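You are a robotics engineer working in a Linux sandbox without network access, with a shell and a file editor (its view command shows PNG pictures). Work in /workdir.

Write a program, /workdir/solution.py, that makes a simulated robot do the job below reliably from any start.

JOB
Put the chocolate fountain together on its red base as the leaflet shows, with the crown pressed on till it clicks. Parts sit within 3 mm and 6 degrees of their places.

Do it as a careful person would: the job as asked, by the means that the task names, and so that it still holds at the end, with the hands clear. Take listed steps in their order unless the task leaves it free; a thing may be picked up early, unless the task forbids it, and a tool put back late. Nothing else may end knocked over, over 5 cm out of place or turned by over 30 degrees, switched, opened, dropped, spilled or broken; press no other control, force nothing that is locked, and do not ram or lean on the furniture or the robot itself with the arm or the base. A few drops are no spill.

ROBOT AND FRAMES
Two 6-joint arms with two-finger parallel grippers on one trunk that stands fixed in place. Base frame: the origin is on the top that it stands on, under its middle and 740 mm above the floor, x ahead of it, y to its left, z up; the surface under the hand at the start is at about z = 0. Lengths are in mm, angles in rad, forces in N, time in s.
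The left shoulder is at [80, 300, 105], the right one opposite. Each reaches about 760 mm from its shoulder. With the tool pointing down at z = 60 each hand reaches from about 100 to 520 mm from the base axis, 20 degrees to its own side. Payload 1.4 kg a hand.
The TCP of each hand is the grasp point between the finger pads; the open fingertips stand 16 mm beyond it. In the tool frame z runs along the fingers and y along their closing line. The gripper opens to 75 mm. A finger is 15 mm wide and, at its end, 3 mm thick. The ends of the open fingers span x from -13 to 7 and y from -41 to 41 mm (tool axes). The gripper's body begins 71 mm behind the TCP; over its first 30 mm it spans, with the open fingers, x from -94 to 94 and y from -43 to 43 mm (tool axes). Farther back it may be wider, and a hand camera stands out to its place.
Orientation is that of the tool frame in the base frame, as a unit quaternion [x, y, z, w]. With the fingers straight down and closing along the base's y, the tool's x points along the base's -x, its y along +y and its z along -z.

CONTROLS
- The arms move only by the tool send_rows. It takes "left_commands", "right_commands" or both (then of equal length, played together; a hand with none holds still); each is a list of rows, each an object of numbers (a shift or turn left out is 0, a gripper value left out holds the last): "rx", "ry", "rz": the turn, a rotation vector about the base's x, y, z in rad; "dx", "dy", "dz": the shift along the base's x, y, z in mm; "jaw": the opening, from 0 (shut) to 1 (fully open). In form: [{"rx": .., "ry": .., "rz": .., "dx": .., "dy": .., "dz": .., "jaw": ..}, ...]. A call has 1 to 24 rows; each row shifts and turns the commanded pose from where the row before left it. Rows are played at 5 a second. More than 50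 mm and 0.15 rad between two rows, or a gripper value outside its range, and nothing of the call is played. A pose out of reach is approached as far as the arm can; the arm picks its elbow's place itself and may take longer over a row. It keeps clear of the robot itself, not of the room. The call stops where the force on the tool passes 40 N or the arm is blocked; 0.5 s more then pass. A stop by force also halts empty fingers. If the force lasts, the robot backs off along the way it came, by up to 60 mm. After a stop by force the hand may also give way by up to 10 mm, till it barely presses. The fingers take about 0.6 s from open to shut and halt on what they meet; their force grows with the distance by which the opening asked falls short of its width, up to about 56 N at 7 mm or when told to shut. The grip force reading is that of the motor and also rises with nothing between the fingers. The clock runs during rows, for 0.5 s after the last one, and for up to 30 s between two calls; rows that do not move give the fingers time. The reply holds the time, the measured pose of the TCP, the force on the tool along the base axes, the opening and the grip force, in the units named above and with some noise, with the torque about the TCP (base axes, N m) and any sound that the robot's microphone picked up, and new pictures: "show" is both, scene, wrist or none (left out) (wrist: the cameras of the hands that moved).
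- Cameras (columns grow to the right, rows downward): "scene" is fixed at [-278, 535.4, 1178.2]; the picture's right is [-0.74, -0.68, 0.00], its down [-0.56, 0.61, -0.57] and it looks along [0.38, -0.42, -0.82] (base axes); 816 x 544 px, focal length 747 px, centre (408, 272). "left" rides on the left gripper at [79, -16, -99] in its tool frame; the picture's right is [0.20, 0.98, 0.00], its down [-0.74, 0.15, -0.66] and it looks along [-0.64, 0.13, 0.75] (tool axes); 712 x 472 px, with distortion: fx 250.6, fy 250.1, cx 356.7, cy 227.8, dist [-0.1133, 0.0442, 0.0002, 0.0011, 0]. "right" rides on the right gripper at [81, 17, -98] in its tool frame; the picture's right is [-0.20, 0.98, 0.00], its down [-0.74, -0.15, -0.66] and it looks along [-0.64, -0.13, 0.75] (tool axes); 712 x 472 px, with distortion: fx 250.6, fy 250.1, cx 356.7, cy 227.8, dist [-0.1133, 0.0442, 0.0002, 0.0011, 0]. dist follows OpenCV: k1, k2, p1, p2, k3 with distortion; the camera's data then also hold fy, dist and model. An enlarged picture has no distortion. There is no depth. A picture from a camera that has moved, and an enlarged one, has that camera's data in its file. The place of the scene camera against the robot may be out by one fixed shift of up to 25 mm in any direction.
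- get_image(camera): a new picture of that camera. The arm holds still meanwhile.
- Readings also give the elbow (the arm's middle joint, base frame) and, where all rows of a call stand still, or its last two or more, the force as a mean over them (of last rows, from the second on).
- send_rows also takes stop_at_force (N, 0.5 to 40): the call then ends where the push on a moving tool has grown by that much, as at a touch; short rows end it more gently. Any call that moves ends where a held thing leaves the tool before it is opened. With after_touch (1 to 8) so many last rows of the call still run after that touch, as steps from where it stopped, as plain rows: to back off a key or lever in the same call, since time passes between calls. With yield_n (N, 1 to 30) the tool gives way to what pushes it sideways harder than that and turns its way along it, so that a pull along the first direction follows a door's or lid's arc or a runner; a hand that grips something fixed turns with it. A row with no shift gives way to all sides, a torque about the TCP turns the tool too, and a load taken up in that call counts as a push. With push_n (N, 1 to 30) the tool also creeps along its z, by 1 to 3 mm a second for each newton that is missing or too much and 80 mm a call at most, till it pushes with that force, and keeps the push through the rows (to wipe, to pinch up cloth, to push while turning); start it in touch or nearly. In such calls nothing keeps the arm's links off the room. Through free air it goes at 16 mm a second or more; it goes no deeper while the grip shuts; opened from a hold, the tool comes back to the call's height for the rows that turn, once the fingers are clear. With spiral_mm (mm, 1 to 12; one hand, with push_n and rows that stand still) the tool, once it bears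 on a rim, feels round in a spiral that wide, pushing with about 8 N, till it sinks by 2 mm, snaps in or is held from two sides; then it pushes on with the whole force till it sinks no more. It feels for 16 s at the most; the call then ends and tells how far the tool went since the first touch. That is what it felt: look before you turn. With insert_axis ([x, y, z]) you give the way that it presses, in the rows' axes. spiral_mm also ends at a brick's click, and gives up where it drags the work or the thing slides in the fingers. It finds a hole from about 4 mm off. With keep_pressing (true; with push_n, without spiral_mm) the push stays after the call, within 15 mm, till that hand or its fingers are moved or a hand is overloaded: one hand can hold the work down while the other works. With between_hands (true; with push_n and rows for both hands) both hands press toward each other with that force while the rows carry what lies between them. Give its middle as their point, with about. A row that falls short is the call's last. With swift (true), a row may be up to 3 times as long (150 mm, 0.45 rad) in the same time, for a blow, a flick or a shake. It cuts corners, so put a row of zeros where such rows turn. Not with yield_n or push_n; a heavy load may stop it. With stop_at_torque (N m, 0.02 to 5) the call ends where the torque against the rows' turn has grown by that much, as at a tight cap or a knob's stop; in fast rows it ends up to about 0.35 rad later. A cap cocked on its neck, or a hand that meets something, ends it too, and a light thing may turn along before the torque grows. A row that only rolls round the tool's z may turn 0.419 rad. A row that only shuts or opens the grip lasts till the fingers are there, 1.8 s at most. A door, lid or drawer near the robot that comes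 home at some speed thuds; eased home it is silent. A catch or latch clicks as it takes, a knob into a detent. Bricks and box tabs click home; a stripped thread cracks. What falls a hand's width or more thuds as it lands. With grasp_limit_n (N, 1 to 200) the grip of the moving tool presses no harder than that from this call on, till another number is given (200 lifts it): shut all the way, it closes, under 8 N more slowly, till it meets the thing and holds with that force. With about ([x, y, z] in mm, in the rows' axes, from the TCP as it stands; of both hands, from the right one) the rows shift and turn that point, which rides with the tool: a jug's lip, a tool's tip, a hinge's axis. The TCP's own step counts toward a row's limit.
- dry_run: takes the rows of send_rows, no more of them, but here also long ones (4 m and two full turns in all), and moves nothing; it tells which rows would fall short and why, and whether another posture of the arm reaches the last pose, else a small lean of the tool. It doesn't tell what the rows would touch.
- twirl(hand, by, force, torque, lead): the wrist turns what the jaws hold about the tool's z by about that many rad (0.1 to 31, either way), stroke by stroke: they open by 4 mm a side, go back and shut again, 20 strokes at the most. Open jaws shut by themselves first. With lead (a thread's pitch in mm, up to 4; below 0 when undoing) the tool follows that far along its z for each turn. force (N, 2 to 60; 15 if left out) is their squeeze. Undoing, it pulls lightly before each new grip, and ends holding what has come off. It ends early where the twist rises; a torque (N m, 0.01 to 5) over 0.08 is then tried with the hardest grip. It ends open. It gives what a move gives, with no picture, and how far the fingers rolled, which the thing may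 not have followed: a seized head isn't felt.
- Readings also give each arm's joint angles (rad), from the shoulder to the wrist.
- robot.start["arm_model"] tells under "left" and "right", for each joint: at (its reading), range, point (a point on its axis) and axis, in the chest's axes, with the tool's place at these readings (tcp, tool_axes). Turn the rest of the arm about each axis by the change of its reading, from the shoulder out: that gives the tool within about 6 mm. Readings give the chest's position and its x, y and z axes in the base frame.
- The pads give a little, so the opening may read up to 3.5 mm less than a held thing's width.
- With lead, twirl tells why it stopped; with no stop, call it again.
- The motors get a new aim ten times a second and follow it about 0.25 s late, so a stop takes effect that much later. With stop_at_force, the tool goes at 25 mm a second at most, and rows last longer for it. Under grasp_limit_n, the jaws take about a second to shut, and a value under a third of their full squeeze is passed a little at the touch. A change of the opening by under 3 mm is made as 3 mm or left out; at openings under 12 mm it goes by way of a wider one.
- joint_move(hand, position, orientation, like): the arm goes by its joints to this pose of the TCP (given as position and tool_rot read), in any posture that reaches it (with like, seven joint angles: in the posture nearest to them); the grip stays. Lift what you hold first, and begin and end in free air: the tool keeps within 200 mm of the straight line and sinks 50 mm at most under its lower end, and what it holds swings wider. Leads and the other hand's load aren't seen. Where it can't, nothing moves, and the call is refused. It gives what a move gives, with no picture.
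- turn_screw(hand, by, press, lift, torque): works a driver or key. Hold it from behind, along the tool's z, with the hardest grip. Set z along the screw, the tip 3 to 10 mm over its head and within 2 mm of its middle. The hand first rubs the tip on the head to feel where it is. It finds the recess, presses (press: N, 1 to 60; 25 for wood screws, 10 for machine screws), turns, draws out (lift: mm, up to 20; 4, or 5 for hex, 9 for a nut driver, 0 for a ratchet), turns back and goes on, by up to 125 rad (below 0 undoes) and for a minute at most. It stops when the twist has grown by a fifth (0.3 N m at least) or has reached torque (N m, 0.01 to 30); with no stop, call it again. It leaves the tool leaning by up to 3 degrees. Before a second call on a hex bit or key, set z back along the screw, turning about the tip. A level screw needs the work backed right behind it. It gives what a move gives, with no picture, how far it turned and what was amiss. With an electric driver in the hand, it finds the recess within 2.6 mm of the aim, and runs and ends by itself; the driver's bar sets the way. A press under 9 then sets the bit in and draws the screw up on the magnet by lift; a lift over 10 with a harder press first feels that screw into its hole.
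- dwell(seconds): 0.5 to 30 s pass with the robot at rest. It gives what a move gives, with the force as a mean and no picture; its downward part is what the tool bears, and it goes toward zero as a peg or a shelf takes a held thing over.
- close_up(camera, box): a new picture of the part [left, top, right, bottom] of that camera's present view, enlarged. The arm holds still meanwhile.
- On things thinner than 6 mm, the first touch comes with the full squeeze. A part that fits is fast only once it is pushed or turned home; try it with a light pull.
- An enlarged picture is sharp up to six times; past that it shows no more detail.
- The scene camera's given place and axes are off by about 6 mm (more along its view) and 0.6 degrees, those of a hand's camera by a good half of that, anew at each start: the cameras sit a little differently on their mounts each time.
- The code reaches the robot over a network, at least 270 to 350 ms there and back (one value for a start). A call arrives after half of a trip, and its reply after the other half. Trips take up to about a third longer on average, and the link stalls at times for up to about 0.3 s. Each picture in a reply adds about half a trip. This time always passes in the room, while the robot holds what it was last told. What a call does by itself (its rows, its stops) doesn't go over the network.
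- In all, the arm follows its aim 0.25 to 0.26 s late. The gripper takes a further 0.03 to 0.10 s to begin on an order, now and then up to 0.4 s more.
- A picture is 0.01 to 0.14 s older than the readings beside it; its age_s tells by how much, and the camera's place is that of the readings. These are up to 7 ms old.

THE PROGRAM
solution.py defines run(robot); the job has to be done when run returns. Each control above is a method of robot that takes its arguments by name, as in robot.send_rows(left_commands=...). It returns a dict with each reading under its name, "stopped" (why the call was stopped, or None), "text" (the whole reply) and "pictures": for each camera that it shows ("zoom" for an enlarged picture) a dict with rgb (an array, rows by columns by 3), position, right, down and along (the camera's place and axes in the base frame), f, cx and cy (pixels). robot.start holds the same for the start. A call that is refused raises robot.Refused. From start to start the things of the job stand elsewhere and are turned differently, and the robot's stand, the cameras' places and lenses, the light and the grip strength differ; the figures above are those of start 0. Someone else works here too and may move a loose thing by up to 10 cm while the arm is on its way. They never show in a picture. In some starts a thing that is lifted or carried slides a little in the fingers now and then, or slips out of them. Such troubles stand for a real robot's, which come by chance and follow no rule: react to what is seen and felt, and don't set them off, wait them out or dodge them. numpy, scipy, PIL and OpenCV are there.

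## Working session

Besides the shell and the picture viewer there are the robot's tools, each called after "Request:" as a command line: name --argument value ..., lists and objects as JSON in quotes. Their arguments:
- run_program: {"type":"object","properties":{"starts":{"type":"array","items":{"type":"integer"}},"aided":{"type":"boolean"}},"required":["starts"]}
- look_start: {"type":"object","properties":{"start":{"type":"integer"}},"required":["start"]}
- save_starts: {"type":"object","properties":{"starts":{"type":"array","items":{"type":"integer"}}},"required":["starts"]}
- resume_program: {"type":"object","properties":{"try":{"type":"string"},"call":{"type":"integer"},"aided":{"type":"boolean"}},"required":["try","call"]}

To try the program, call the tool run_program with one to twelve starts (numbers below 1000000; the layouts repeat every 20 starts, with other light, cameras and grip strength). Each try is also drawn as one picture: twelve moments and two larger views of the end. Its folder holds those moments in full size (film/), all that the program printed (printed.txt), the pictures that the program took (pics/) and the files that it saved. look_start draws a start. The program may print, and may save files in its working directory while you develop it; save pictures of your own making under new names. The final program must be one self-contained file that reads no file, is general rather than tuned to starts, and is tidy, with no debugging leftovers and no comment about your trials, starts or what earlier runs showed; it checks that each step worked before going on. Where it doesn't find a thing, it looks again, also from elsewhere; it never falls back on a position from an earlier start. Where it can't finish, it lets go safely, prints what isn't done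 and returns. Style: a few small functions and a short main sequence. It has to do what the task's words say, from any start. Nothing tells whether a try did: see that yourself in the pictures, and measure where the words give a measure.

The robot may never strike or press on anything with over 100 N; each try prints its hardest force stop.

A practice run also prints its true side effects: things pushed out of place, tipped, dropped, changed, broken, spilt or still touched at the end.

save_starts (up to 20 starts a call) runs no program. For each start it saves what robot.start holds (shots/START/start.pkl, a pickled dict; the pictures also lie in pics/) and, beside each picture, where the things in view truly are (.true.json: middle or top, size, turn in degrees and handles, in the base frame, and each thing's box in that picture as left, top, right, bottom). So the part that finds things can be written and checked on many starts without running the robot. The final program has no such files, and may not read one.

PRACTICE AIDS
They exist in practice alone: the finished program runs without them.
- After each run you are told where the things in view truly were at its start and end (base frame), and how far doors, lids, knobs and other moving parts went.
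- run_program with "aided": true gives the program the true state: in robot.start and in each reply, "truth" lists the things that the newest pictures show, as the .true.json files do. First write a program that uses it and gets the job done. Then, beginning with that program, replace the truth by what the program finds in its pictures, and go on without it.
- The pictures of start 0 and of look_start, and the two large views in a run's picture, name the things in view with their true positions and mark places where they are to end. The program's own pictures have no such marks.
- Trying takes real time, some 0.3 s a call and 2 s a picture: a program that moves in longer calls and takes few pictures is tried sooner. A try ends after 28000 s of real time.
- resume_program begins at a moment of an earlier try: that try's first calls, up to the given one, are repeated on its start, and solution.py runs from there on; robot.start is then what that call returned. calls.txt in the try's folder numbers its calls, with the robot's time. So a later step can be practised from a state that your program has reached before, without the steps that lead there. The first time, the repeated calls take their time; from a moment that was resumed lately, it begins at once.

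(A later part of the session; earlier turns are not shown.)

```bash
cd /workdir/dev; ls; wc -l p*.py; cat p1_geom.py
```

```text
__pycache__
ba.py
brief.sh
build.sh
cam0.py
cams.pkl
cast.npy
cast.pkl
ed.py
fing.py
harness.py
joff.py
kin.py
lib0.py
log.txt
old
p1_geom.py
p2_view.py
p3_arm.py
p4_world.py
p5_plan.py
p6_job.py
prof.pkl
refit.py
rf.py
scene8.npy
shapes0.py
shots.pkl
show.py
sol.py
t_705.py
t_aug.py
t_aug2.py
t_base.py
t_blk.py
t_cast.py
t_cast2.py
t_creep.py
t_dbg.py
t_disc.py
t_false.py
t_keep.py
t_lag.py
t_mark.py
t_mount.py
t_plan.py
t_probe.py
t_q.py
t_reach.py
t_route.py
t_side.py
t_sim.py
t_sl.py
t_sl2.py
t_slide.py
t_steps.py
t_survey.py
t_way.py
t_wide.py
tools.py
util.py
vis.py
w_slide.py
wrapper.py
  267 p1_geom.py
  222 p2_view.py
  186 p3_arm.py
  249 p4_world.py
  201 p5_plan.py
  441 p6_job.py
 1566 total
"""Put the chocolate fountain together on its red base, in the leaflet's order.

Every part is round, so it is found and followed by fitting its outline in the hand cameras' pictures.
One Kalman filter holds the parts' poses together with the arms' and cameras' errors.
Lengths are in mm, angles in rad, poses are 4 x 4 matrices, twists are (shift, turn).
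"""
from collections import namedtuple
from contextlib import suppress
from itertools import product

import cv2
import numpy as np
from scipy.spatial import ConvexHull
from scipy.spatial.distance import cdist
from scipy.spatial.transform import Rotation

DEG = np.pi / 180
UP = np.array([0.0, 0.0, 1.0])
TRAY_FLOOR = 5.0
FAR_SIDE = 455.0  # the hands keep out of the table beyond this, to spare the leaflet
WORK_AREA = np.array([[120.0, -600.0], [500.0, 740.0]])  # where parts are sought: all that the hands can reach


class Trouble(Exception):
    """A step did not work."""


class Slipped(Trouble):
    """The held part has left the fingers."""


# ---------------------------------------------------------------- geometry

def unit(v):
    return v / np.maximum(np.linalg.norm(v, axis=-1, keepdims=True), 1e-9)


def frame(R=np.eye(3), p=(0, 0, 0)):
    R, p = np.asarray(R), np.asarray(p)
    T = np.zeros(np.broadcast_shapes(R.shape[:-2], p.shape[:-1]) + (4, 4))
    T[..., :3, :3], T[..., :3, 3], T[..., 3, 3] = R, p, 1
    return T


def inv(T):
    return np.linalg.inv(T)


def spun(T, D):
    return D @ np.swapaxes(T[..., :3, :3], -1, -2)


def moved(T, P):
    return spun(T, P) + T[..., None, :3, 3]


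def turn(w):
    return Rotation.from_rotvec(w).as_matrix()


def nudged(T, twist):
    return frame(turn(twist[..., 3:]) @ T[..., :3, :3], T[..., :3, 3] + twist[..., :3])


def twist_between(A, B):
    R = B[..., :3, :3] @ np.swapaxes(A[..., :3, :3], -1, -2)
    return np.concatenate([B[..., :3, 3] - A[..., :3, 3], Rotation.from_matrix(R).as_rotvec()], -1)


def raised(T, height):
    return T @ frame(p=height * UP)


def upright(T, height):
    """The pose T stood up straight at that height, with its turn about the vertical kept."""
    return frame(turn(np.arctan2(T[1, 0], T[0, 0]) * UP), [T[0, 3], T[1, 3], height])


def hold(yaw, dip):
    """Tool axes with the closing line level: the fingers point along yaw and dip below the horizon."""
    z = np.stack([np.cos(yaw) * np.cos(dip), np.sin(yaw) * np.cos(dip), -np.sin(dip) + 0 * yaw], -1)
    y = np.stack([-np.sin(yaw), np.cos(yaw), 0 * yaw], -1) + 0 * z
    return np.stack([np.cross(y, z), y, z], -1)


def line(A, B, count=12):
    return nudged(A, np.linspace(0, 1, count + 1)[1:, None] * twist_between(A, B))


def from_segment(P, a, b):
    """Distances of points from the stretch between a and b."""
    a, d = a[..., None, :], (b - a)[..., None, :]
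    share = np.clip(((P - a) * d).sum(-1) / (d * d).sum(-1), 0, 1)
    return np.linalg.norm(P - a - share[..., None] * d, axis=-1)


def lever(offset, R=np.eye(3)):
    """Matrix that carries a twist given in axes R to the point that lies offset from its pivot."""
    return np.block([[R, np.cross(R.T, offset).T], [np.zeros((3, 3)), R]])


def spread(xy, z, tilt, yaw=0.0):
    return np.array([xy, xy, z, tilt * DEG, tilt * DEG, yaw * DEG])


# ---------------------------------------------------------------- shapes

class Lathe:
    """A solid of revolution. Profile rows are (radius, height, how clearly that corner shows).

    tint is the share of it that shows its own colour. A match is believed from the score sure if it comes
    from a search, and from the score faint if it is where the shape was expected.
    drums are the upright cylinders, as (radius, height), that together enclose it."""
    turns, loose_yaw, faint = [0.0], 0.1, 0.3

    def __init__(self, colour, profile, tint=0.6, sure=0.42):
        self.colour, self.tint, self.sure = colour, tint, sure
        self.r, self.z, self.crease = np.array(profile, float).T
        self.dr, self.dz = np.diff(self.r), np.diff(self.z)
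        self.normal = unit(np.column_stack([self.dz, -self.dr]))
        self.radius, self.height = self.r.max(), self.z.max()
        self.middle = UP * self.height / 2
        self.drums = [(r, z) for r, z in zip(self.r, self.z)
                      if not ((self.r >= r) & (self.z >= z) & (self.r + self.z > r + z)).any()]

    def outline(self, eye, step):
        """Points, directions and weights of the lines that an eye at that place would see."""
        far, bearing = np.hypot(*eye[:2]), np.arctan2(eye[1], eye[0])
        lines = [self.ring(i, far, eye[2], step) for i in range(1, len(self.r) - 1)]
        lines += [self.flank(i, far, eye[2], step, side) for i in range(len(self.dr)) for side in (-1, 1)]
        P, D, W = map(np.concatenate, zip(*lines))
        R = turn(bearing * UP).T
        return P @ R, D @ R, W

    def ring(self, i, far, high, step):
        r, z, (before, after) = self.r[i], self.z[i], self.normal[i - 1:i + 1]
        count = int(np.clip(2 * np.pi * r / step, 10, 160))
        a = (np.arange(count) + 0.5) * 2 * np.pi / count
        faces = [n[0] * (far * np.cos(a) - r) + n[1] * (high - z) > 0 for n in (before, after)]
        convex = before[0] * after[1] > before[1] * after[0]
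        W = np.where(faces[0] != faces[1], 1.0 * convex, self.crease[i] * faces[0])
        W = W * min(1, 2 * np.pi * r / step / count)
        c, s, W = np.cos(a[W > 0]), np.sin(a[W > 0]), W[W > 0]
        return np.column_stack([r * c, r * s, z + 0 * c]), np.column_stack([-s, c, 0 * c]), W

    def flank(self, i, far, high, step, side):
        out, up = self.normal[i]
        c = (self.r[i] - up * (high - self.z[i]) / max(out, 1e-6)) / far
        count = round(np.hypot(self.dr[i], self.dz[i]) / step) if out > 0.05 and abs(c) < 1 else 0
        t = (np.arange(count)[:, None] + 0.5) / max(count, 1)
        radial = np.array([c, side * np.sqrt(max(1 - c * c, 0)), 0])
        along = radial * self.dr[i] + UP * self.dz[i]
        return radial * self.r[i] + UP * self.z[i] + t * along, unit(along) + 0 * t, np.ones(count)

    def hides(self, eye, P):
        """Which points lie behind this solid."""
        d, r0, z0, dr, dz = P - eye, self.r[:-1], self.z[:-1], self.dr, self.dz
        m, s = r0 * dz + dr * (eye[2] - z0), dr * d[:, 2:]
        A = (d[:, :2] ** 2).sum(1)[:, None] * dz * dz - s * s + 1e-12
        B = (d[:, :2] @ eye[:2])[:, None] * dz * dz - m * s
        square = B * B - A * (eye[:2] @ eye[:2] * dz * dz - m * m)
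        t = (np.multiply.outer([-1, 1], np.sqrt(np.maximum(square, 0))) - B) / A
        x, y, z = (eye[k] + t * d[:, k:k + 1] for k in range(3))
        u = np.where(dz == 0, np.hypot(x, y) - r0, z - z0) / np.where(dz == 0, dr, dz)
        before = (t > 0) & (t < 1 - 1.5 / np.linalg.norm(d, axis=1)[:, None])
        return (((square > 0) | (dz == 0)) & before & (u >= 0) & (u <= 1)).any((0, 2))

    def distance(self, P):
        r, z = np.hypot(P[..., :1], P[..., 1:2]) - self.r[:-1], P[..., 2:] - self.z[:-1]
        u = np.clip((r * self.dr + z * self.dz) / (self.dr ** 2 + self.dz ** 2), 0, 1)
        return np.hypot(r - u * self.dr, z - u * self.dz).min(-1)

    def skin(self):
        """Points spread over the outer surface."""
        heights = np.linspace(0, self.height, int(self.height / 15) + 2)
        top = self.z.argmax() + 1
        radii = [max(12, self.r[np.abs(self.z - z) < 9].max(initial=0), np.interp(z, self.z[1:top], self.r[1:top]))
                 for z in heights]
        return np.array([[r * np.cos(a), r * np.sin(a), z] for r, z in zip(radii, heights)
                         for a in np.linspace(0, 2 * np.pi, int(r / 5) + 4, endpoint=False)])


class Screw(Lathe):
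    """A lathe shape with one right-handed flight round it."""
    FLIGHT, PITCH, THICK, FROM, TO = 11.45, 18.35, 1.3, 25.2, 154.5
    turns, loose_yaw, faint = np.arange(4) * np.pi / 2, 25.0, 0.2

    def __init__(self, colour, profile):
        super().__init__(colour, profile, sure=0.36)
        self.drums = [(self.FLIGHT, self.height)]

    def outline(self, eye, step):
        count = int((self.TO - self.FROM) / self.PITCH * 2 * np.pi * self.FLIGHT / step / 1.3)
        z = np.linspace(self.FROM, self.TO, count)
        a, rise = 2 * np.pi * (z - self.FROM) / self.PITCH, self.PITCH / (2 * np.pi * self.FLIGHT)
        out = np.column_stack([np.cos(a), np.sin(a), 0 * a])
        along = np.column_stack([-np.sin(a), np.cos(a), rise + 0 * a])
        P = self.FLIGHT * out + z[:, None] * UP
        P[:, 2] -= self.THICK / 2 * np.sign(((eye - P) * out).sum(1) * ((eye - P) * np.cross(out, along)).sum(1))
        broadside = np.linalg.norm(np.cross(unit(eye - P), unit(along)), axis=1)
        core = super().outline(eye, step)
        weight = core[2] * np.where((core[0][:, 2] > self.FROM) & (core[0][:, 2] < self.TO), 0.3, 1)
        return np.vstack([core[0], P]), np.vstack([core[1], unit(along)]), np.r_[weight, 0.7 * broadside ** 2]


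class Hull:
    """A convex solid, grown by a margin."""

    def __init__(self, points, margin):
        self.planes = ConvexHull(points).equations - [0, 0, 0, margin]

    def hides(self, eye, P):
        pace = (P - eye) @ self.planes[:, :3].T
        t = -(self.planes @ np.append(eye, 1)) / np.where(np.abs(pace) < 1e-9, 1e-9, pace)
        return np.where(pace < 0, t, 0).max(1) < np.where(pace > 0, t, 1).min(1).clip(None, 1)


class Fingers:
    """The two fingers at an opening, in the tool frame. Their outline tells where the hand camera sits."""
    EDGE = np.array([[6.6, 23.1, -48.4], [6.7, 7.4, -10.9], [6.4, 2.6, 16], [6.4, 0, 16], [-4.7, 0, 16],
                     [-18.2, 0.1, 1], [-37.2, 1.5, -20], [-51.9, 2.5, -36]])
    SOLID = np.array([[7, 0, 16], [-5, 0, 16], [7, 3, 16], [7, 0, -66], [7, 24, -66], [7, 24, -48],
                      [-88, 0, -66], [-88, 24, -66]])
    colour, tint, middle = "dark", 0.0, np.zeros(3)

    def __init__(self, opening):
        self.sides = [(np.array([1, s, 1]), np.array([0, s * opening / 2, 0])) for s in (-1, 1)]

    def outline(self, eye, step):
        P, D = [], []
        for mirror, shift in self.sides:
            corners = self.EDGE * mirror + shift
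            for a, b in zip(corners, corners[1:]):
                count = max(2, round(np.linalg.norm(b - a) / step))
                P += [a + (b - a) * (k + 0.5) / count for k in range(count)]
                D += [unit(b - a)] * count
        return np.array(P), np.array(D), np.ones(len(P))

    def hides(self, eye, P):
        return np.zeros(len(P), bool)

    def solids(self, margin):
        body = [[x, y, z] for x in (10, -94) for y in (-62, 62) for z in (-61, -200)]
        return [Hull(body, margin)] + [Hull(self.SOLID * m + s, margin) for m, s in self.sides]


def tier(radius):
    return Lathe("pale", [(18, 18, 0), (radius - 1.5, 0, 0), (radius, 0, 1), (radius - 2, 6, 0),
                          (0.61 * radius + 8.25, 17, 0), (20.5, 24, 0.5), (20.5, 34, 1), (16.5, 34, 1),
                          (16.5, 18, 1), (18, 18, 0)])


BASE = Lathe("red", [(0, 0, 0), (65.2, 0, 0), (73, 8, 0), (75, 12.6, 0), (73.6, 30.6, 0), (72, 52, 0), (64.3, 65.8, 0),
                     (62.6, 67.4, 0), (56, 68, 0), (56, 70, 1), (12, 70, 0.3), (12, 88, 0.3), (10, 90, 0.3),
                     (4, 90, 0.3), (4, 106, 0.3), (2, 108, 0.3), (0, 108, 0)], tint=0.1, sure=0.37)
BASIN = Lathe("pale", [(12.3, 0, 0), (52.5, 0, 0), (61.3, 4.3, 0), (79.2, 34.1, 0), (84, 36, 1), (84, 38, 1),
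                       (77.5, 38, 1), (59, 7, 0), (51, 4, 0), (16.7, 4, 0.3), (16.7, 18, 0.5), (15.2, 19.6, 0.5),
                       (12.3, 19.6, 1), (12.3, 0, 0)], sure=0.34)
AUGER = Screw("pale", [(4.5, 0, 0), (10.6, 0, 1), (10.6, 21, 1), (4.5, 21, 0), (4.5, 164.5, 0.5), (0, 164.5, 0)])
TOWER = Lathe("pale", [(17, 0, 0), (21.6, 0, 1), (21.6, 64.3, 0.5), (20.5, 65.3, 0.5), (16, 65.3, 0.5),
                       (16, 188, 0.5), (14.5, 190, 0.5), (12.7, 190, 1), (12.7, 66, 0)])
SLEEVE = Lathe("red", [(16.4, 0, 0), (19.9, 0, 0), (20.6, 0.7, 0.3), (20.6, 30, 1), (16.4, 30, 1), (16.4, 0, 0)],
               tint=0.9)
CROWN = Lathe("pale", [(16.5, 0, 0), (20.5, 0, 1), (20.5, 17, 0), (27, 26, 0.3), (27, 30, 1), (24.9, 30, 1),
                       (18, 19.5, 0.5), (12, 19.5, 1), (12, 17, 0.5), (16.5, 17, 0), (16.5, 0, 0)])
TIERS = LARGE, MIDDLE, SMALL = tier(58), tier(48), tier(39)
```

```bash
cd /workdir/dev; cat p2_view.py
```

```text
# ---------------------------------------------------------------- pictures

def colour_cast(rgb):
    """A camera's gains of red, green and blue, from the whitest part of a picture that isn't burnt out."""
    colours = cv2.blur(rgb, (5, 5)).reshape(-1, 3) + 4.0
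    colours = colours[colours.max(1) < 250]
    whitest = colours[colours.min(1) >= np.quantile(colours.min(1), 0.88)]
    return np.median(whitest / whitest[:, 1:2], 0)


class View:
    """One picture, with the camera's lens and what is measured in it."""

    def __init__(self, picture, cast=1.0):
        self.rgb, self.cast = picture["rgb"], cast
        self.image = cv2.GaussianBlur(22 * np.sqrt(self.rgb.astype(np.float32) + 12), (0, 0), 0.8)
        self.focal = np.array([picture["f"], picture.get("fy", picture["f"])])
        self.centre = np.array([picture["cx"], picture["cy"]])
        self.distortion = picture.get("dist", np.zeros(5))
        self.size = np.array(self.rgb.shape[1::-1])
        axes = np.column_stack([picture["right"], picture["down"], picture["along"]])
        self.given = frame(Rotation.from_matrix(axes).as_matrix(), picture["position"])
        self.maps = {}

    def project(self, P):
        k1, k2, p1, p2, _ = self.distortion
        depth = np.maximum(P[..., 2], 1.0)
        a, b = P[..., 0] / depth, P[..., 1] / depth
        r2 = np.minimum(a * a + b * b, 4)
        gain = 1 + r2 * (k1 + k2 * r2) + 2 * (p1 * b + p2 * a)
        return np.stack([a * gain + p2 * r2, b * gain + p1 * r2], -1) * self.focal + self.centre

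    def trace(self, P, D):
        """Pixels of outline points given in the camera's frame, and the normals there."""
        uv = self.project(P)
        along = unit(self.project(P + 0.05 * D) - uv)
        return uv, along[..., ::-1] * [-1, 1]

    def inside(self, uv):
        return ((uv > 3) & (uv < self.size - 4)).all(-1)

    def box(self, P):
        """A box in the picture's proportions round points given in the camera's frame."""
        uv = np.clip(self.project(P), 0, self.size)
        low, high = uv.min(0) - 9, uv.max(0) + 9
        half = self.size / 2 * np.clip(((high - low) / self.size).max(), 1 / 5, 1)
        middle = np.clip((low + high) / 2, half, self.size - half)
        return [int(round(x)) for x in (*(middle - half), *(middle + half))]

    def pixels(self, uv):
        ij = np.clip(np.round(uv), 0, self.size - 1).astype(int)
        return ij[..., 1], ij[..., 0]

    def sample(self, uv):
        return cv2.remap(self.image, uv.astype(np.float32), None, cv2.INTER_LINEAR, borderMode=cv2.BORDER_REPLICATE)

    def colour(self, name):
        if name not in self.maps:
            smooth = cv2.GaussianBlur(self.rgb.astype(np.float32), (0, 0), 1.2) + 4
            r, g, b = np.moveaxis(smooth / self.cast, 2, 0)
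            self.maps["red"] = np.clip(2 * (r / (g + b) - 0.95), 0, 1)
            self.maps["pale"] = np.clip(2 - np.abs(np.log(r / g)) / 0.11, 0, 1) * np.clip(g / 30 - 1, 0, 1)
            self.maps["dark"] = np.clip(2 - g / 70, 0, 1)
        return self.maps[name]

    def edge_map(self, slack):
        """For 8 directions: how much of an edge lies within slack pixels, beyond what clutter would give."""
        if slack not in self.maps:
            gx, gy = (cv2.Sobel(self.image, -1, *d, scale=1 / 8) for d in ((1, 0), (0, 1)))
            xx, yy, xy = (gx * gx).sum(2), (gy * gy).sum(2), (gx * gy).sum(2)
            slope, angle = np.sqrt(xx + yy), np.arctan2(2 * xy, xx - yy)
            ridge = np.clip(2 * slope / (cv2.blur(slope, (7, 7)) + 1) - 1.6, 0, 1) * slope / (slope + 4)
            disc = cv2.getStructuringElement(cv2.MORPH_ELLIPSE, (2 * slack + 1,) * 2)
            layers = []
            for k in range(8):
                layer = cv2.dilate(ridge * np.clip(2 * np.cos(angle - k * np.pi / 4) - 0.8, 0, 1), disc)
                layer = cv2.GaussianBlur(layer, (0, 0), 0.5 + slack / 2)
                layers.append(layer - 0.7 * cv2.blur(layer, (12 * slack + 19,) * 2))
            self.maps[slack] = np.stack(layers, -1)
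        return self.maps[slack]

    def tint(self, shape, T, P, size=0.7):
        """Share of the shape's own colour along its outline drawn at another size, for one pose or many."""
        uv = self.project(moved(T, size * P[::3] + (1 - size) * shape.middle))
        return (self.colour(shape.colour)[self.pixels(uv)] * self.inside(uv)).mean(-1)

    def likeness(self, shape, T, outline, slack):
        """Rough score of an outline at many poses."""
        P, D, W = outline
        uv, n = self.trace(moved(T, P), spun(T, D))
        direction = np.round(np.arctan2(n[..., 1], n[..., 0]) * 8 / np.pi).astype(int) % 8
        edges = self.edge_map(slack)[(*self.pixels(uv), direction)] * self.inside(uv)
        return edges @ W / W.sum() + 0.3 * np.minimum(self.tint(shape, T, P), 0.6)

    def nearest_edges(self, uv, n, reach):
        """Offset along n of the best colour step near each pixel, and how clear that step is."""
        s = 0.5 * np.arange(-int(2 * reach) - 3, int(2 * reach) + 4)
        across, along = uv[:, None] + s[:, None] * n[:, None], n[:, None, ::-1] * [1, -1]
        left, mid, right = (self.sample(across + k * along) for k in (-2, 0, 2))
        mean = (left + mid + right) / 3
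        step = np.linalg.norm(mean[:, 2:] - mean[:, :-2], axis=2)
        askew = np.linalg.norm(right - left, axis=2)[:, 2:-2] / 4
        low, top, high, s = step[:, :-2], step[:, 1:-1], step[:, 2:], s[2:-2]
        clear = top ** 2 / (top ** 2 + 12 + 8 * askew ** 2) * ((top >= low) & (top > high))
        best = np.arange(len(uv)), (clear * top ** 0.25 * np.exp(-(s / reach) ** 2)).argmax(1)
        shift = 0.25 * (high - low)[best] / np.maximum((2 * top - low - high)[best], 1e-6)
        return s[best[1]] + shift.clip(-0.5, 0.5), clear[best]


def visible_outline(view, shape, T, others, spacing=5):
    """Outline of a shape at pose T in the camera's frame, without what is hidden; also the share that shows."""
    eye = inv(T)[:3, 3]
    P, D, W = shape.outline(eye, spacing * np.linalg.norm(eye - shape.middle) / view.focal[0])
    shows = ~shape.hides(eye, P)
    whole, seen = W[shows].sum(), moved(T, P)
    shows &= view.inside(view.project(seen)) & (seen[:, 2] > 20)
    for solid, place in others:
        back = inv(place)
        shows[shows] = ~solid.hides(back[:3, 3], moved(back, seen[shows]))
    return (P[shows], D[shows], W[shows]), W[shows].sum() / max(whole, 1)


def thinned(outline, count):
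    keep = np.unique(np.linspace(0, len(outline[0]) - 1, count).astype(int))
    return tuple(a[keep] for a in outline)


def pixel_rates(view, T, outline):
    """Pixels and normals of an outline, and how far it moves along them for each component of a twist."""
    P = moved(T, outline[0])
    uv, n = view.trace(P, spun(T, outline[1]))
    G = np.stack([((view.project(P + 0.05 * e) - uv) * n).sum(1) / 0.05 for e in np.eye(3)], 1)
    return uv, n, np.hstack([G, np.cross(P - T[:3, 3], G)])


def rough_guesses(view, shape, T, cov, outline):
    """A few likely twists of the pose T, from random trials drawn ever closer round the best ones."""
    outline = thinned(outline, 110)
    rates = pixel_rates(view, T, outline)[2]
    motion, prior = rates.T @ rates / len(rates), np.linalg.inv(cov)
    blur = 2 * np.sqrt(np.trace(motion @ cov))
    guesses, random = np.zeros((1, 6)), np.random.default_rng(0)
    while blur > 0.8:
        count = 2500 if blur > 16 else 600
        root = np.linalg.cholesky(np.linalg.inv(0.7 * prior + motion / blur ** 2))
        trials = np.resize(guesses, (count, 6)) + random.normal(size=(count, 6)) @ root.T
        trials[:len(guesses)] = guesses
        score = view.likeness(shape, nudged(T, trials), outline, 4 if blur > 8 else 2 if blur > 2.5 else 1)
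        score -= 0.002 * ((trials @ prior) * trials).sum(1)
        guesses, blur = trials[np.argsort(-score)[:12]], min(blur * 0.55, 15) if blur < 60 else blur * 0.4
    distinct = [guesses[0]]
    for guess in [*guesses[1:], np.zeros(6)]:
        if min(np.abs(rates @ (guess - other)).mean() for other in distinct) > 1.0:
            distinct.append(guess)
    return distinct[:3]


class Fit:
    """A shape's pose in the camera's frame, drawn onto the picture's edges from a first guess."""

    def __init__(self, view, shape, T, cov, others, twist):
        prior, self.quality, self.merit = np.linalg.inv(cov), 0.0, -1.0
        scale = view.focal[0] / np.linalg.norm(moved(T, shape.middle[None]))
        grain = np.hypot(0.6, 0.15 * scale)
        for k, reach in enumerate(grain * np.array([6, 5, 4, 3, 3, 2.5, 2.5])):
            self.pose = nudged(T, twist)
            if k in (0, 3):
                outline, self.share = visible_outline(view, shape, self.pose, others, 4)
            if len(outline[0]) < 10:
                return
            uv, n, rates = pixel_rates(view, self.pose, outline)
            offset, clear = view.nearest_edges(uv, n, reach)
            weight = outline[2] * clear / (1 + (offset / (0.45 * reach)) ** 2) ** 2
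            trust = weight * min(1, 50 / outline[2].sum()) / (0.8 * grain) ** 2
            self.information = rates.T @ (rates * trust[:, None])
            twist = twist + np.linalg.solve(self.information + prior, rates.T @ (trust * offset) - prior @ twist)
        self.pose, self.support = nudged(T, twist), weight.sum()
        self.tint = view.tint(shape, self.pose, outline[0])
        self.quality = self.support / outline[2].sum() + 0.1 * (shape.colour == "red" and self.tint > 0.85)
        self.surprise = twist @ prior @ twist
        self.merit = self.quality + 0.3 * min(self.tint, 0.4) - 0.004 * self.surprise
        self.likeness = self.quality + 0.5 * min(self.tint - shape.tint, 0)

    def good(self, least=0.3):
        return self.quality > least and self.support > 8 and self.surprise < 40


def best_fit(view, shape, T, cov, others):
    """The best fit near pose T, or None if the shape is not in view there."""
    outline, _ = visible_outline(view, shape, T, others)
    if outline[2].sum() < 12:
        return None
    fits = [Fit(view, shape, T, cov, others, twist) for twist in rough_guesses(view, shape, T, cov, outline)]
    return max(fits, key=lambda fit: fit.merit)


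def likely_places(view, camera, shape, height, count=4):
    """Poses in the work area at which the shape, upright at that height, best matches the picture."""
    eye, back = camera[:3, 3], inv(camera)
    poses, scores = [np.zeros((0, 4, 4))], [[]]
    for far in np.arange(max(70, shape.radius + 20), 520, 4.0):
        a = np.arange(-np.pi, np.pi, 3.5 / far)
        places = np.column_stack([eye[0] - far * np.cos(a), eye[1] - far * np.sin(a), height + 0 * a])
        middle = moved(back, places + shape.middle)
        ok = view.inside(view.project(middle)) & (middle[:, 2] > 40) & in_work_area(places)
        for yaw in shape.turns if ok.any() else []:
            local = np.array([far * np.cos(yaw), -far * np.sin(yaw), eye[2] - height])
            P, D, W = shape.outline(local, 4 * np.linalg.norm(local) / view.focal[0])
            shows = ~shape.hides(local, P)
            poses.append(frame(turn((a[ok, None] + yaw) * UP), places[ok]))
            scores.append(view.likeness(shape, back @ poses[-1], thinned((P[shows], D[shows], W[shows]), 70), 2))
    poses, best = np.concatenate(poses)[np.argsort(-np.concatenate(scores))], []
    while len(poses) and len(best) < count:
        best.append(poses[0])
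        poses = poses[np.linalg.norm(poses[:, :3, 3] - poses[0, :3, 3], axis=1) > 30]
    return best


def in_work_area(P):
    return ((P[..., :2] > WORK_AREA[0]) & (P[..., :2] < WORK_AREA[1])).all(-1)
```

```bash
cd /workdir/dev; cat p3_arm.py p4_world.py
```

```text
# ---------------------------------------------------------------- arms

JOINTS = [0, 1, 3, 4, 5, 6]
STIFFNESS = np.array([2e5, 2e5, 2e5, 1e4, 1e4, 1e4])  # N mm per rad
UNSEEN_FLEX = 0.2  # the give that the readings don't show, as a share of the give that they do


class Chain:
    """An arm's kinematics in the base frame, for many postures at once."""

    def __init__(self, model, chest):
        self.rest, self.limits = np.array(model["at"])[JOINTS], np.array(model["range"])[JOINTS]
        self.points = moved(chest, np.array(model["point"])[JOINTS])
        self.axes = spun(chest, unit(np.array(model["axis"])[JOINTS]))
        self.tool = chest @ frame(Rotation.from_matrix(np.transpose(model["tool_axes"])).as_matrix(), model["tcp"])
        self.foot = self.points[0] * [1, 1, 0]

    def forward(self, q):
        """Tool pose, and each joint's point and axis."""
        T, points, axes = frame(p=np.zeros(q.shape[:-1] + (3,))), [], []
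        for k, (point, axis) in enumerate(zip(self.points, self.axes)):
            points.append(moved(T, point[None])[..., 0, :])
            axes.append(spun(T, axis[None])[..., 0, :])
            R = turn((q[..., k:k + 1] - self.rest[k]) * axis)
            T = T @ frame(R, point - R @ point)
        return T @ self.tool, np.stack(points, -2), np.stack(axes, -2)

    def jacobian(self, q, about=None):
        T, points, axes = self.forward(q)
        about = T[..., None, :3, 3] if about is None else about
        return T, np.swapaxes(np.concatenate([np.cross(axes, about - points), axes], -1), -1, -2)

    def wrist(self, T):
        """Where the wrist is from the first joint's axis, on which the arm's bearing would be undefined."""
        return (T[..., :3, 3] - 185 * T[..., :3, 2] - self.foot)[..., :2]

    def solve(self, T):
        """Joint angles for tool poses, and by how much they miss."""
        wrist = self.wrist(T)
        q = np.zeros(T.shape[:-2] + (6,)) + [0, 0.2, 1.6, 0.3, np.pi / 2, 0]
        q[..., 0] = self.rest[0] + self.axes[0, 2] * np.arctan2(wrist[..., 1], wrist[..., 0])
        scale = np.array([1, 1, 1, 200, 200, 200])
        for _ in range(30):
            here, J = self.jacobian(q)
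            miss, J = twist_between(here, T) * scale, J * scale[:, None]
            Jt = np.swapaxes(J, -1, -2)
            step = np.linalg.solve(Jt @ J + 30 * np.eye(6), Jt @ miss[..., None])[..., 0]
            step /= np.maximum(1, np.abs(step).max(-1, keepdims=True) / 0.45)
            q, last = np.clip(q + step, *self.limits.T), q
            if np.abs(q - last).max() < 2e-4:
                break
        return q, np.linalg.norm(miss, axis=-1)

    def room(self, q):
        """How far postures are from the joints' ends, from full stretch and from self-contact; 200 mm count as 1."""
        T, points, _ = self.forward(q)
        hand = moved(T, np.array([[81, -16 * np.sign(self.foot[1]), -113], [-12, 51, -76], [-12, -51, -76]]))
        own = [(self.foot + [0, -85, 10], self.foot + [0, 85, 10], 72), (self.foot, self.points[0], 88),
               (points[..., 1, :], points[..., 2, :], 70)]
        gap = np.min([from_segment(hand, a, b).min(-1) - radius for a, b, radius in own], 0)
        upper, fore, whole = (np.linalg.norm(points[..., a, :] - points[..., b, :], axis=-1)
                              for a, b in ((1, 2), (2, 3), (1, 3)))
        gap = np.min([gap, np.linalg.norm(self.wrist(T), axis=-1) - 40, 1.5 * (upper + fore - whole - 3)], 0)
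        low, high = self.limits.T
        return np.min([gap / 200, (q - low).min(-1), (high - q).min(-1)], 0)


class Arm:
    """One arm: its readings, its commanded pose, and the errors that turn readings into true poses."""

    def __init__(self, robot, side, index):
        start = robot.start
        self.robot, self.side, self.index, self.other = robot, side, index, None
        self.chain = Chain(start["arm_model"][side], frame(np.transpose(start["chest axes"]), start["chest position"]))
        self.offsets, self.shift, self.travelled = np.zeros(6), np.zeros(3), np.zeros(6)
        self.load, self.least_opening = None, 0.0
        self.q = np.array(start[side + "_joint angles"])[JOINTS]
        self.read(start)
        self.aim, self.lens = self.reading, View(start["pictures"][side])
        self.cast = colour_cast(self.lens.rgb)
        self.mount = inv(self.reading) @ self.lens.given

    def read(self, reply):
        side = self.side
        q = np.array(reply[side + "_joint angles"])[JOINTS]
        self.travelled += np.abs(q - self.q)
        self.q, self.opening = q, reply[side + "_opening"]
        self.reading = frame(Rotation.from_quat(reply[side + "_tool_rot"]).as_matrix(), reply[side + "_position"])
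        self.force = np.array(reply[side + "_wrist_force"])
        if self.load and any(sound in str(reply.get("heard")) for sound in ("snap", "click")):
            self.load.clicked = True

    def read_both(self, reply):
        """An arm goes on settling after its own call, so every reply counts for both."""
        self.read(reply)
        self.other.read(reply)

    def correction(self, q):
        """What turns a read tool pose into the true one, at these read joint angles."""
        return frame(p=self.shift) @ self.chain.forward(q + self.offsets)[0] @ inv(self.chain.forward(q)[0])

    @property
    def hand(self):
        return self.correction(self.q) @ self.reading

    @property
    def camera(self):
        return self.hand @ self.mount

    def postures(self, poses):
        """True joint angles for true tool poses, and the room that the arm has left there."""
        q, miss = self.chain.solve(frame(p=-self.shift) @ poses)
        return q, np.where(miss < 1, self.chain.room(q - self.offsets), -miss / 100)

    def as_read(self, poses):
        return inv(self.correction(self.postures(poses)[0] - self.offsets)) @ poses

    def commands(self, aims, **jaw):
        """The rows that lead from the present command through these read poses."""
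        steps = twist_between(np.array([self.aim, *aims[:-1]]), np.array(aims)).tolist()
        rows = [dict(zip(("dx", "dy", "dz", "rx", "ry", "rz"), step), **jaw) for step in steps]
        return {self.side + "_commands": rows}

    def reaches(self, poses):
        """Whether the robot itself finds a way of true tool poses to be within reach."""
        some = poses[np.linspace(0, len(poses) - 1, 24).round().astype(int)]
        return "fall short" not in self.robot.dry_run(**self.commands(self.as_read(some)))["text"]

    def play(self, aims, rest=1, **jaw):
        """Command these read poses, one per row. Returns why the arm stopped short of them, if it did."""
        aims = [*aims] + [aims[-1] if len(aims) else self.aim] * rest
        for first in range(0, len(aims), 24):
            batch = aims[first:first + 24]
            reply = self.robot.send_rows(**self.commands(batch, **jaw))
            stopped = reply["stopped"] or ("out of reach" if "out of reach" in reply["text"] else None)
            self.read_both(reply)
            if stopped:
                self.read_both(self.robot.dwell(seconds=1))
            self.aim = self.reading if stopped else batch[-1]
            if self.load and self.opening < self.least_opening:
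                raise Slipped(f"the {self.load.name} slipped out of the fingers")
            if stopped and ("blocked" not in stopped or np.linalg.norm((batch[-1] - self.reading)[:3, 3]) > 12):
                return stopped

    def follow(self, poses, pace=28.0):
        """Move through true tool poses that lie close together, easing in and out."""
        way = np.concatenate([self.aim[None], self.as_read(poses)])
        steps = twist_between(way[:-1], way[1:])
        cost = np.maximum(np.linalg.norm(steps[:, :3], axis=1) / pace, np.linalg.norm(steps[:, 3:], axis=1) / 0.09)
        clock = np.concatenate([[0], np.cumsum(cost + 1e-6)])
        t = np.linspace(0, 1, int(1.25 * clock[-1]) + 3)[1:]
        at = np.interp(t - 0.04 * np.sin(2 * np.pi * t), clock / clock[-1], np.arange(len(way)))
        k = np.minimum(at.astype(int), len(steps) - 1)
        return self.play(nudged(way[k], steps[k] * (at - k)[:, None]))

    def miss(self, pose, point):
        """The twist, about a point that rides with the tool, from the read pose to a true pose."""
        at = frame(p=point)
        return twist_between(self.reading @ at, self.as_read(pose[None])[0] @ at)

    def giving(self, force, point):
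        """The twist by which the command has to lead, for a point that rides with the tool to push with a force."""
        J = self.chain.jacobian(self.q, (self.reading @ frame(p=point))[:3, 3])[1]
        return J @ (force @ J[:3] / STIFFNESS)

    def shove(self, twist, point=np.zeros(3), pace=6.0):
        """Shift the command by a twist about a point that rides with the tool."""
        at = frame(p=point)
        count = int(max(np.linalg.norm(twist[:3]) / pace, np.linalg.norm(twist[3:]) / 0.04)) + 1
        return self.play(line(self.aim @ at, nudged(self.aim @ at, twist), count) @ inv(at))

    def settle(self, pose, point, within, tries=8):
        """Go to a near pose, adding to the command what friction and sag leave over."""
        added = np.zeros(6)
        for k in range(tries):
            miss = self.miss(pose, point)
            sizes = np.array([np.linalg.norm(miss[:2]), abs(miss[2]) - 1, np.linalg.norm(miss[3:]) / DEG - 0.2])
            twist = miss * np.repeat(np.where(sizes > 2.5, 1, 0.75) * (sizes > 0.6 * within), [2, 1, 3])
            added += twist * (k > 0)
            if sizes.max() < within or np.linalg.norm(added[:3]) > 10 or self.shove(twist, point, 5 + sizes.max() / 5):
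                break

    def jaws(self, opening):
        if abs(opening - self.opening) > 2:
            self.play([], rest=4, jaw=opening / 75)


# ---------------------------------------------------------------- what is where

Offer = namedtuple("Offer", "score part pose")


class Part:
    """A part's shape and its pose: in the base frame, or in the tool frame of the arm that holds it.

    leniency is by how much a match may fall short in a search; it grows when the part is sought in vain."""

    def __init__(self, name, shape, floor=TRAY_FLOOR, pose=None):
        self.name, self.shape, self.floor, self.pose = name, shape, floor, pose
        self.holder = self.index = self.carrier = self.origin = None
        self.floor_doubt, self.leniency = 0.3, 0.0
        self.covered = self.clicked = self.in_place = False

    @property
    def place(self):
        return self.holder.hand @ self.pose if self.holder else self.pose

    def rides_on(self, other):
        return self is other or self.carrier is not None and self.carrier.rides_on(other)


class World:
    """The filter. For each arm it holds joint offsets, a shift and the camera's mount; for each part a pose."""
    ARM_DOUBT = np.r_[0.7 * DEG, [1.3 * DEG] * 2, [2.5 * DEG] * 3, [5.0] * 3, [4.0] * 3, [0.3 * DEG] * 3]

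    def __init__(self, robot, parts):
        self.robot, self.parts, self.base = robot, parts, parts[0]
        self.arms = [Arm(robot, side, np.arange(15) + 15 * k) for k, side in enumerate(("left", "right"))]
        self.arms[0].other, self.arms[1].other = self.arms[::-1]
        for k, part in enumerate(parts):
            part.index = np.arange(6) + 30 + 6 * k
        self.cov = np.diag(np.r_[self.ARM_DOUBT, self.ARM_DOUBT, np.ones(6 * len(parts))] ** 2)

    def known(self):
        return [part for part in self.parts if part.pose is not None]

    def missing(self):
        return [part for part in self.parts if part.pose is None]

    def stack(self):
        return [part for part in self.known() if part.rides_on(self.base)]

    def forget(self, part):
        """A part has gone from where it was; it may now be on the tray or on the table beside it."""
        part.pose = part.holder = part.carrier = None
        part.floor, part.floor_doubt = TRAY_FLOOR / 2, TRAY_FLOOR / 2

    def shake(self, part, sigma):
        """Allow for a part having moved by about sigma in its own axes, together with all that it carries."""
        root = np.zeros((len(self.cov), 6))
        for rider in self.known():
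            if rider.rides_on(part):
                root[rider.index] = lever((rider.pose - part.pose)[:3, 3], part.pose[:3, :3]) * sigma
        self.cov = self.cov + root @ root.T

    def put(self, part, pose, sigma, holder=None, carrier=None):
        """Set a part's pose anew; it shares the error of its carrier."""
        part.pose, part.holder, part.carrier = pose, holder, carrier
        change = np.eye(len(self.cov))
        change[part.index] = 0
        if carrier:
            change[np.ix_(part.index, carrier.index)] = lever((pose - carrier.pose)[:3, 3])
        self.cov = change @ self.cov @ change.T
        self.shake(part, sigma)

    def influence(self, arm, part, T):
        """How each state moves a pose T that the arm's camera sees: of a part, or of the hand's own fingers."""
        S, seen = np.zeros((6, len(self.cov))), arm.mount[:3, :3].T
        S[:, arm.index[9:]] = -lever(T[:3, 3], seen)
        if part is None:
            return S
        to_camera = lever(np.zeros(3), arm.camera[:3, :3].T)
        S[:, part.index] = to_camera @ lever(np.zeros(3), part.holder.hand[:3, :3]) if part.holder else to_camera
        for mover, sign in ((arm, -1), (part.holder, 1)):
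            if mover:
                J = mover.chain.jacobian(mover.q + mover.offsets, part.place[:3, 3] - mover.shift)[1]
                S[:, mover.index[:9]] += sign * to_camera @ np.hstack([J, np.eye(6, 3)])
        return S

    def correct(self, change):
        for arm in self.arms:
            d = change[arm.index]
            arm.offsets, arm.shift, arm.mount = arm.offsets + d[:6], arm.shift + d[6:9], nudged(arm.mount, d[9:])
        for part in self.known():
            part.pose = nudged(part.pose, change[part.index])

    def seen_pose(self, arm, part):
        return inv(arm.mount) if part is None else inv(arm.camera) @ part.place

    def blockers(self, arm, part):
        """Everything else that may hide a part, or the fingers, with its pose in the camera's frame."""
        solids = [(other.shape, self.seen_pose(arm, other)) for other in self.known() if other is not part]
        for owner in self.arms if part else []:
            margin = 6 if owner is not arm else 0.7 if part is arm.load else 2
            solids += [(hull, inv(arm.camera) @ owner.hand) for hull in Fingers(owner.opening).solids(margin)]
        return solids

    def expect(self, arm, part):
        """A part's pose as the camera should see it, how the states move it, and its covariance."""
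        T = self.seen_pose(arm, part)
        S = self.influence(arm, part, T)
        blur, depth = 0.05 + np.linalg.norm(T[:3, 3]) ** 2 / 3e5, np.r_[0.007 * T[:3, 3], 0, 0, 0]
        noise = np.diag([blur] * 3 + [0.1 * DEG] * 3) ** 2 + np.outer(depth, depth) * (part is not None)
        return T, S, S @ self.cov @ S.T + noise

    def fit(self, arm, view, part):
        T, _, cov = self.expect(arm, part)
        shape = Fingers(arm.opening) if part is None else part.shape
        return best_fit(view, shape, T, cov, self.blockers(arm, part))

    def accept(self, arm, part, fit):
        T, S, cov = self.expect(arm, part)
        gain = self.cov @ S.T
        self.correct(gain @ np.linalg.solve(cov, twist_between(T, fit.pose)))
        self.cov = self.cov - gain @ np.linalg.solve(np.eye(6) + fit.information @ cov, fit.information) @ gain.T
        self.cov = (self.cov + self.cov.T) / 2

    def picture(self, arm, points=None):
        """A new picture from an arm's camera, with the arms at rest; given points, it is enlarged to hold those."""
        if any(each.travelled.any() for each in self.arms):
            arm.read_both(self.robot.dwell(seconds=0.5))
        if points is None:
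            picture = self.robot.get_image(camera=arm.side)["pictures"][arm.side]
        else:
            box = arm.lens.box(moved(inv(arm.camera), points))
            picture = self.robot.close_up(camera=arm.side, box=box)["pictures"]["zoom"]
        for each in self.arms:
            way, index = np.minimum(each.travelled, 1.0) ** 0.7, each.index[:9]
            drift = np.r_[(0.01 + 0.1 * way.max() + 0.25 * way) * DEG, [0.03 + 0.8 * way.max()] * 3]
            self.cov[index, index] += drift ** 2
            each.travelled = np.zeros(6)
        return View(picture, arm.cast)

    def loose_fit(self, arm, view, part, sigma):
        """The fit of a part that may have moved by about sigma, and the covariance that goes with that.

        Seen in the other hand, it may as well be that hand's place which is wrong."""
        cov = self.cov
        self.shake(part, sigma)
        if part.holder is arm.other:
            self.cov[(part.holder.index[6:9],) * 2] += (sigma[:3] / 2) ** 2
        fit, loose, self.cov = self.fit(arm, view, part), self.cov, cov
        return fit, loose

    def measure(self, arm, view, part, sigma=None):
        """Fit one part, or the fingers, and take the fit in if it is good.

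        A part that may have moved by about sigma counts as moved only if it fits clearly better so."""
        fit = self.fit(arm, view, part)
        fit = fit if fit and (fit.good(part.shape.faint) if part else fit.good()) else None
        if sigma is not None:
            wide, cov = self.loose_fit(arm, view, part, sigma)
            if wide and wide.good() and (fit is None or wide.quality > fit.quality + 0.07):
                fit, self.cov = wide, cov
        if fit:
            self.accept(arm, part, fit)
        return fit

    def observe(self, arm, view, parts=None):
        """Measure these parts, or all that are near, the largest in the picture first. Returns the good fits."""
        def extent(part):
            T = self.seen_pose(arm, part)
            return visible_outline(view, part.shape, T, [], 12)[0][2].sum() * (np.linalg.norm(T[:3, 3]) < 520)
        sizes = {part: extent(part) for part in parts or self.known() if not part.covered}
        order = sorted((part for part in sizes if sizes[part] > 4), key=sizes.get, reverse=True)
        slides = {part: spread(1, 15, 1.5, part.shape.loose_yaw) for part in order if part.holder}
        fits = {part: self.measure(arm, view, part, slides.get(part)) for part in order}
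        return {part: fit for part, fit in fits.items() if fit}

    def share_in_view(self, arm, part):
        return visible_outline(arm.lens, part.shape, self.seen_pose(arm, part), self.blockers(arm, part))[1]

    def forget_absent(self, arm, view, seen):
        """Forget the loose parts that should be in plain view, but aren't among those seen nor close by."""
        for part in self.known():
            loose = not (part in seen or part.holder or part.rides_on(self.base))
            if loose and np.linalg.norm(self.seen_pose(arm, part)[:3, 3]) < 330 and self.share_in_view(arm, part) > 0.8:
                if not self.measure(arm, view, part, spread(8, 1, 0.5, part.shape.loose_yaw)):
                    self.forget(part)

    def find_stack(self, arm, view):
        """Search a picture for a fountain that has been moved, by its basin or else its bare base."""
        stack = self.stack()
        probe, poses, cov = stack[:2][-1], [part.pose for part in stack], self.cov
        for pose in likely_places(view, arm.camera, probe.shape, probe.pose[2, 3]):
            shift = frame(p=(pose - probe.pose)[:3, 3])
            for part in stack:
                part.pose = shift @ part.pose
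            self.shake(self.base, spread(10, 0.3, 0.1))
            fit = self.fit(arm, view, probe)
            if fit and fit.good() and fit.likeness > probe.shape.sure + 0.04:
                self.accept(arm, probe, fit)
                return True
            self.cov = cov
            for part, old in zip(stack, poses):
                part.pose = old
        return False

    def vacant(self, part, pose):
        return all(np.linalg.norm((other.pose - pose)[:2, 3]) > 0.7 * (other.shape.radius + part.shape.radius)
                   for other in self.known() if other is not part and not other.holder)

    def stand(self, arm, part, pose):
        """Put a part where a search with this arm's camera found it."""
        slack = 6 + 500 * np.sqrt(np.diag(self.cov)[arm.index[3]])
        self.put(part, pose, spread(slack, part.floor_doubt, 0.1, part.shape.loose_yaw))

    def try_place(self, arm, view, part, pose):
        """The fit of an unplaced part, were it standing about there, and the pose that this would give it."""
        cov = self.cov
        self.stand(arm, part, pose)
        fit = self.fit(arm, view, part)
        part.pose, self.cov = None, cov
        if fit and fit.quality > 0.2 and fit.share > 0.55:
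            return Offer(fit.likeness, part, upright(arm.camera @ fit.pose, part.floor))

    def discover(self, arm, view):
        """Search a picture for the parts whose place is unknown, and confirm each match in an enlarged one."""
        def wanted():
            return {part.shape: part for part in self.missing()[::-1]}
        offers = [self.try_place(arm, view, part, pose) for part in wanted().values()
                  for pose in likely_places(view, arm.camera, part.shape, part.floor) if self.vacant(part, pose)]
        offers = [offer for offer in offers if offer and offer.score + offer.part.leniency > 0.3]
        offers.sort(key=lambda offer: -offer.score)
        while offers:
            spot = offers[0].pose
            rivals = [offer for offer in offers if np.linalg.norm((offer.pose - spot)[:3, 3]) < 25]
            offers = [offer for offer in offers if np.linalg.norm((offer.pose - spot)[:3, 3]) >= 25]
            rivals = {offer.part.shape: offer.pose for offer in rivals[::-1]}
            if any(shape in TIERS for shape in rivals):
                rivals = {shape: spot for shape in TIERS} | rivals
            rivals = {wanted()[shape]: pose for shape, pose in rivals.items() if shape in wanted()}
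            if any(self.vacant(part, pose) for part, pose in rivals.items()):
                self.confirm(arm, rivals)

    def confirm(self, arm, rivals):
        """Decide in an enlarged picture which of these parts, if any, stands at its supposed pose."""
        view = self.picture(arm, np.vstack([moved(pose, part.shape.skin()) for part, pose in rivals.items()]))
        offers = [self.try_place(arm, view, part, pose) for part, pose in rivals.items()]
        best = max(filter(None, offers), key=lambda offer: offer.score, default=None)
        if best and best.score + best.part.leniency > best.part.shape.sure and self.vacant(best.part, best.pose):
            self.stand(arm, best.part, best.pose)
            if not self.measure(arm, view, best.part):
                best.part.pose = None
```

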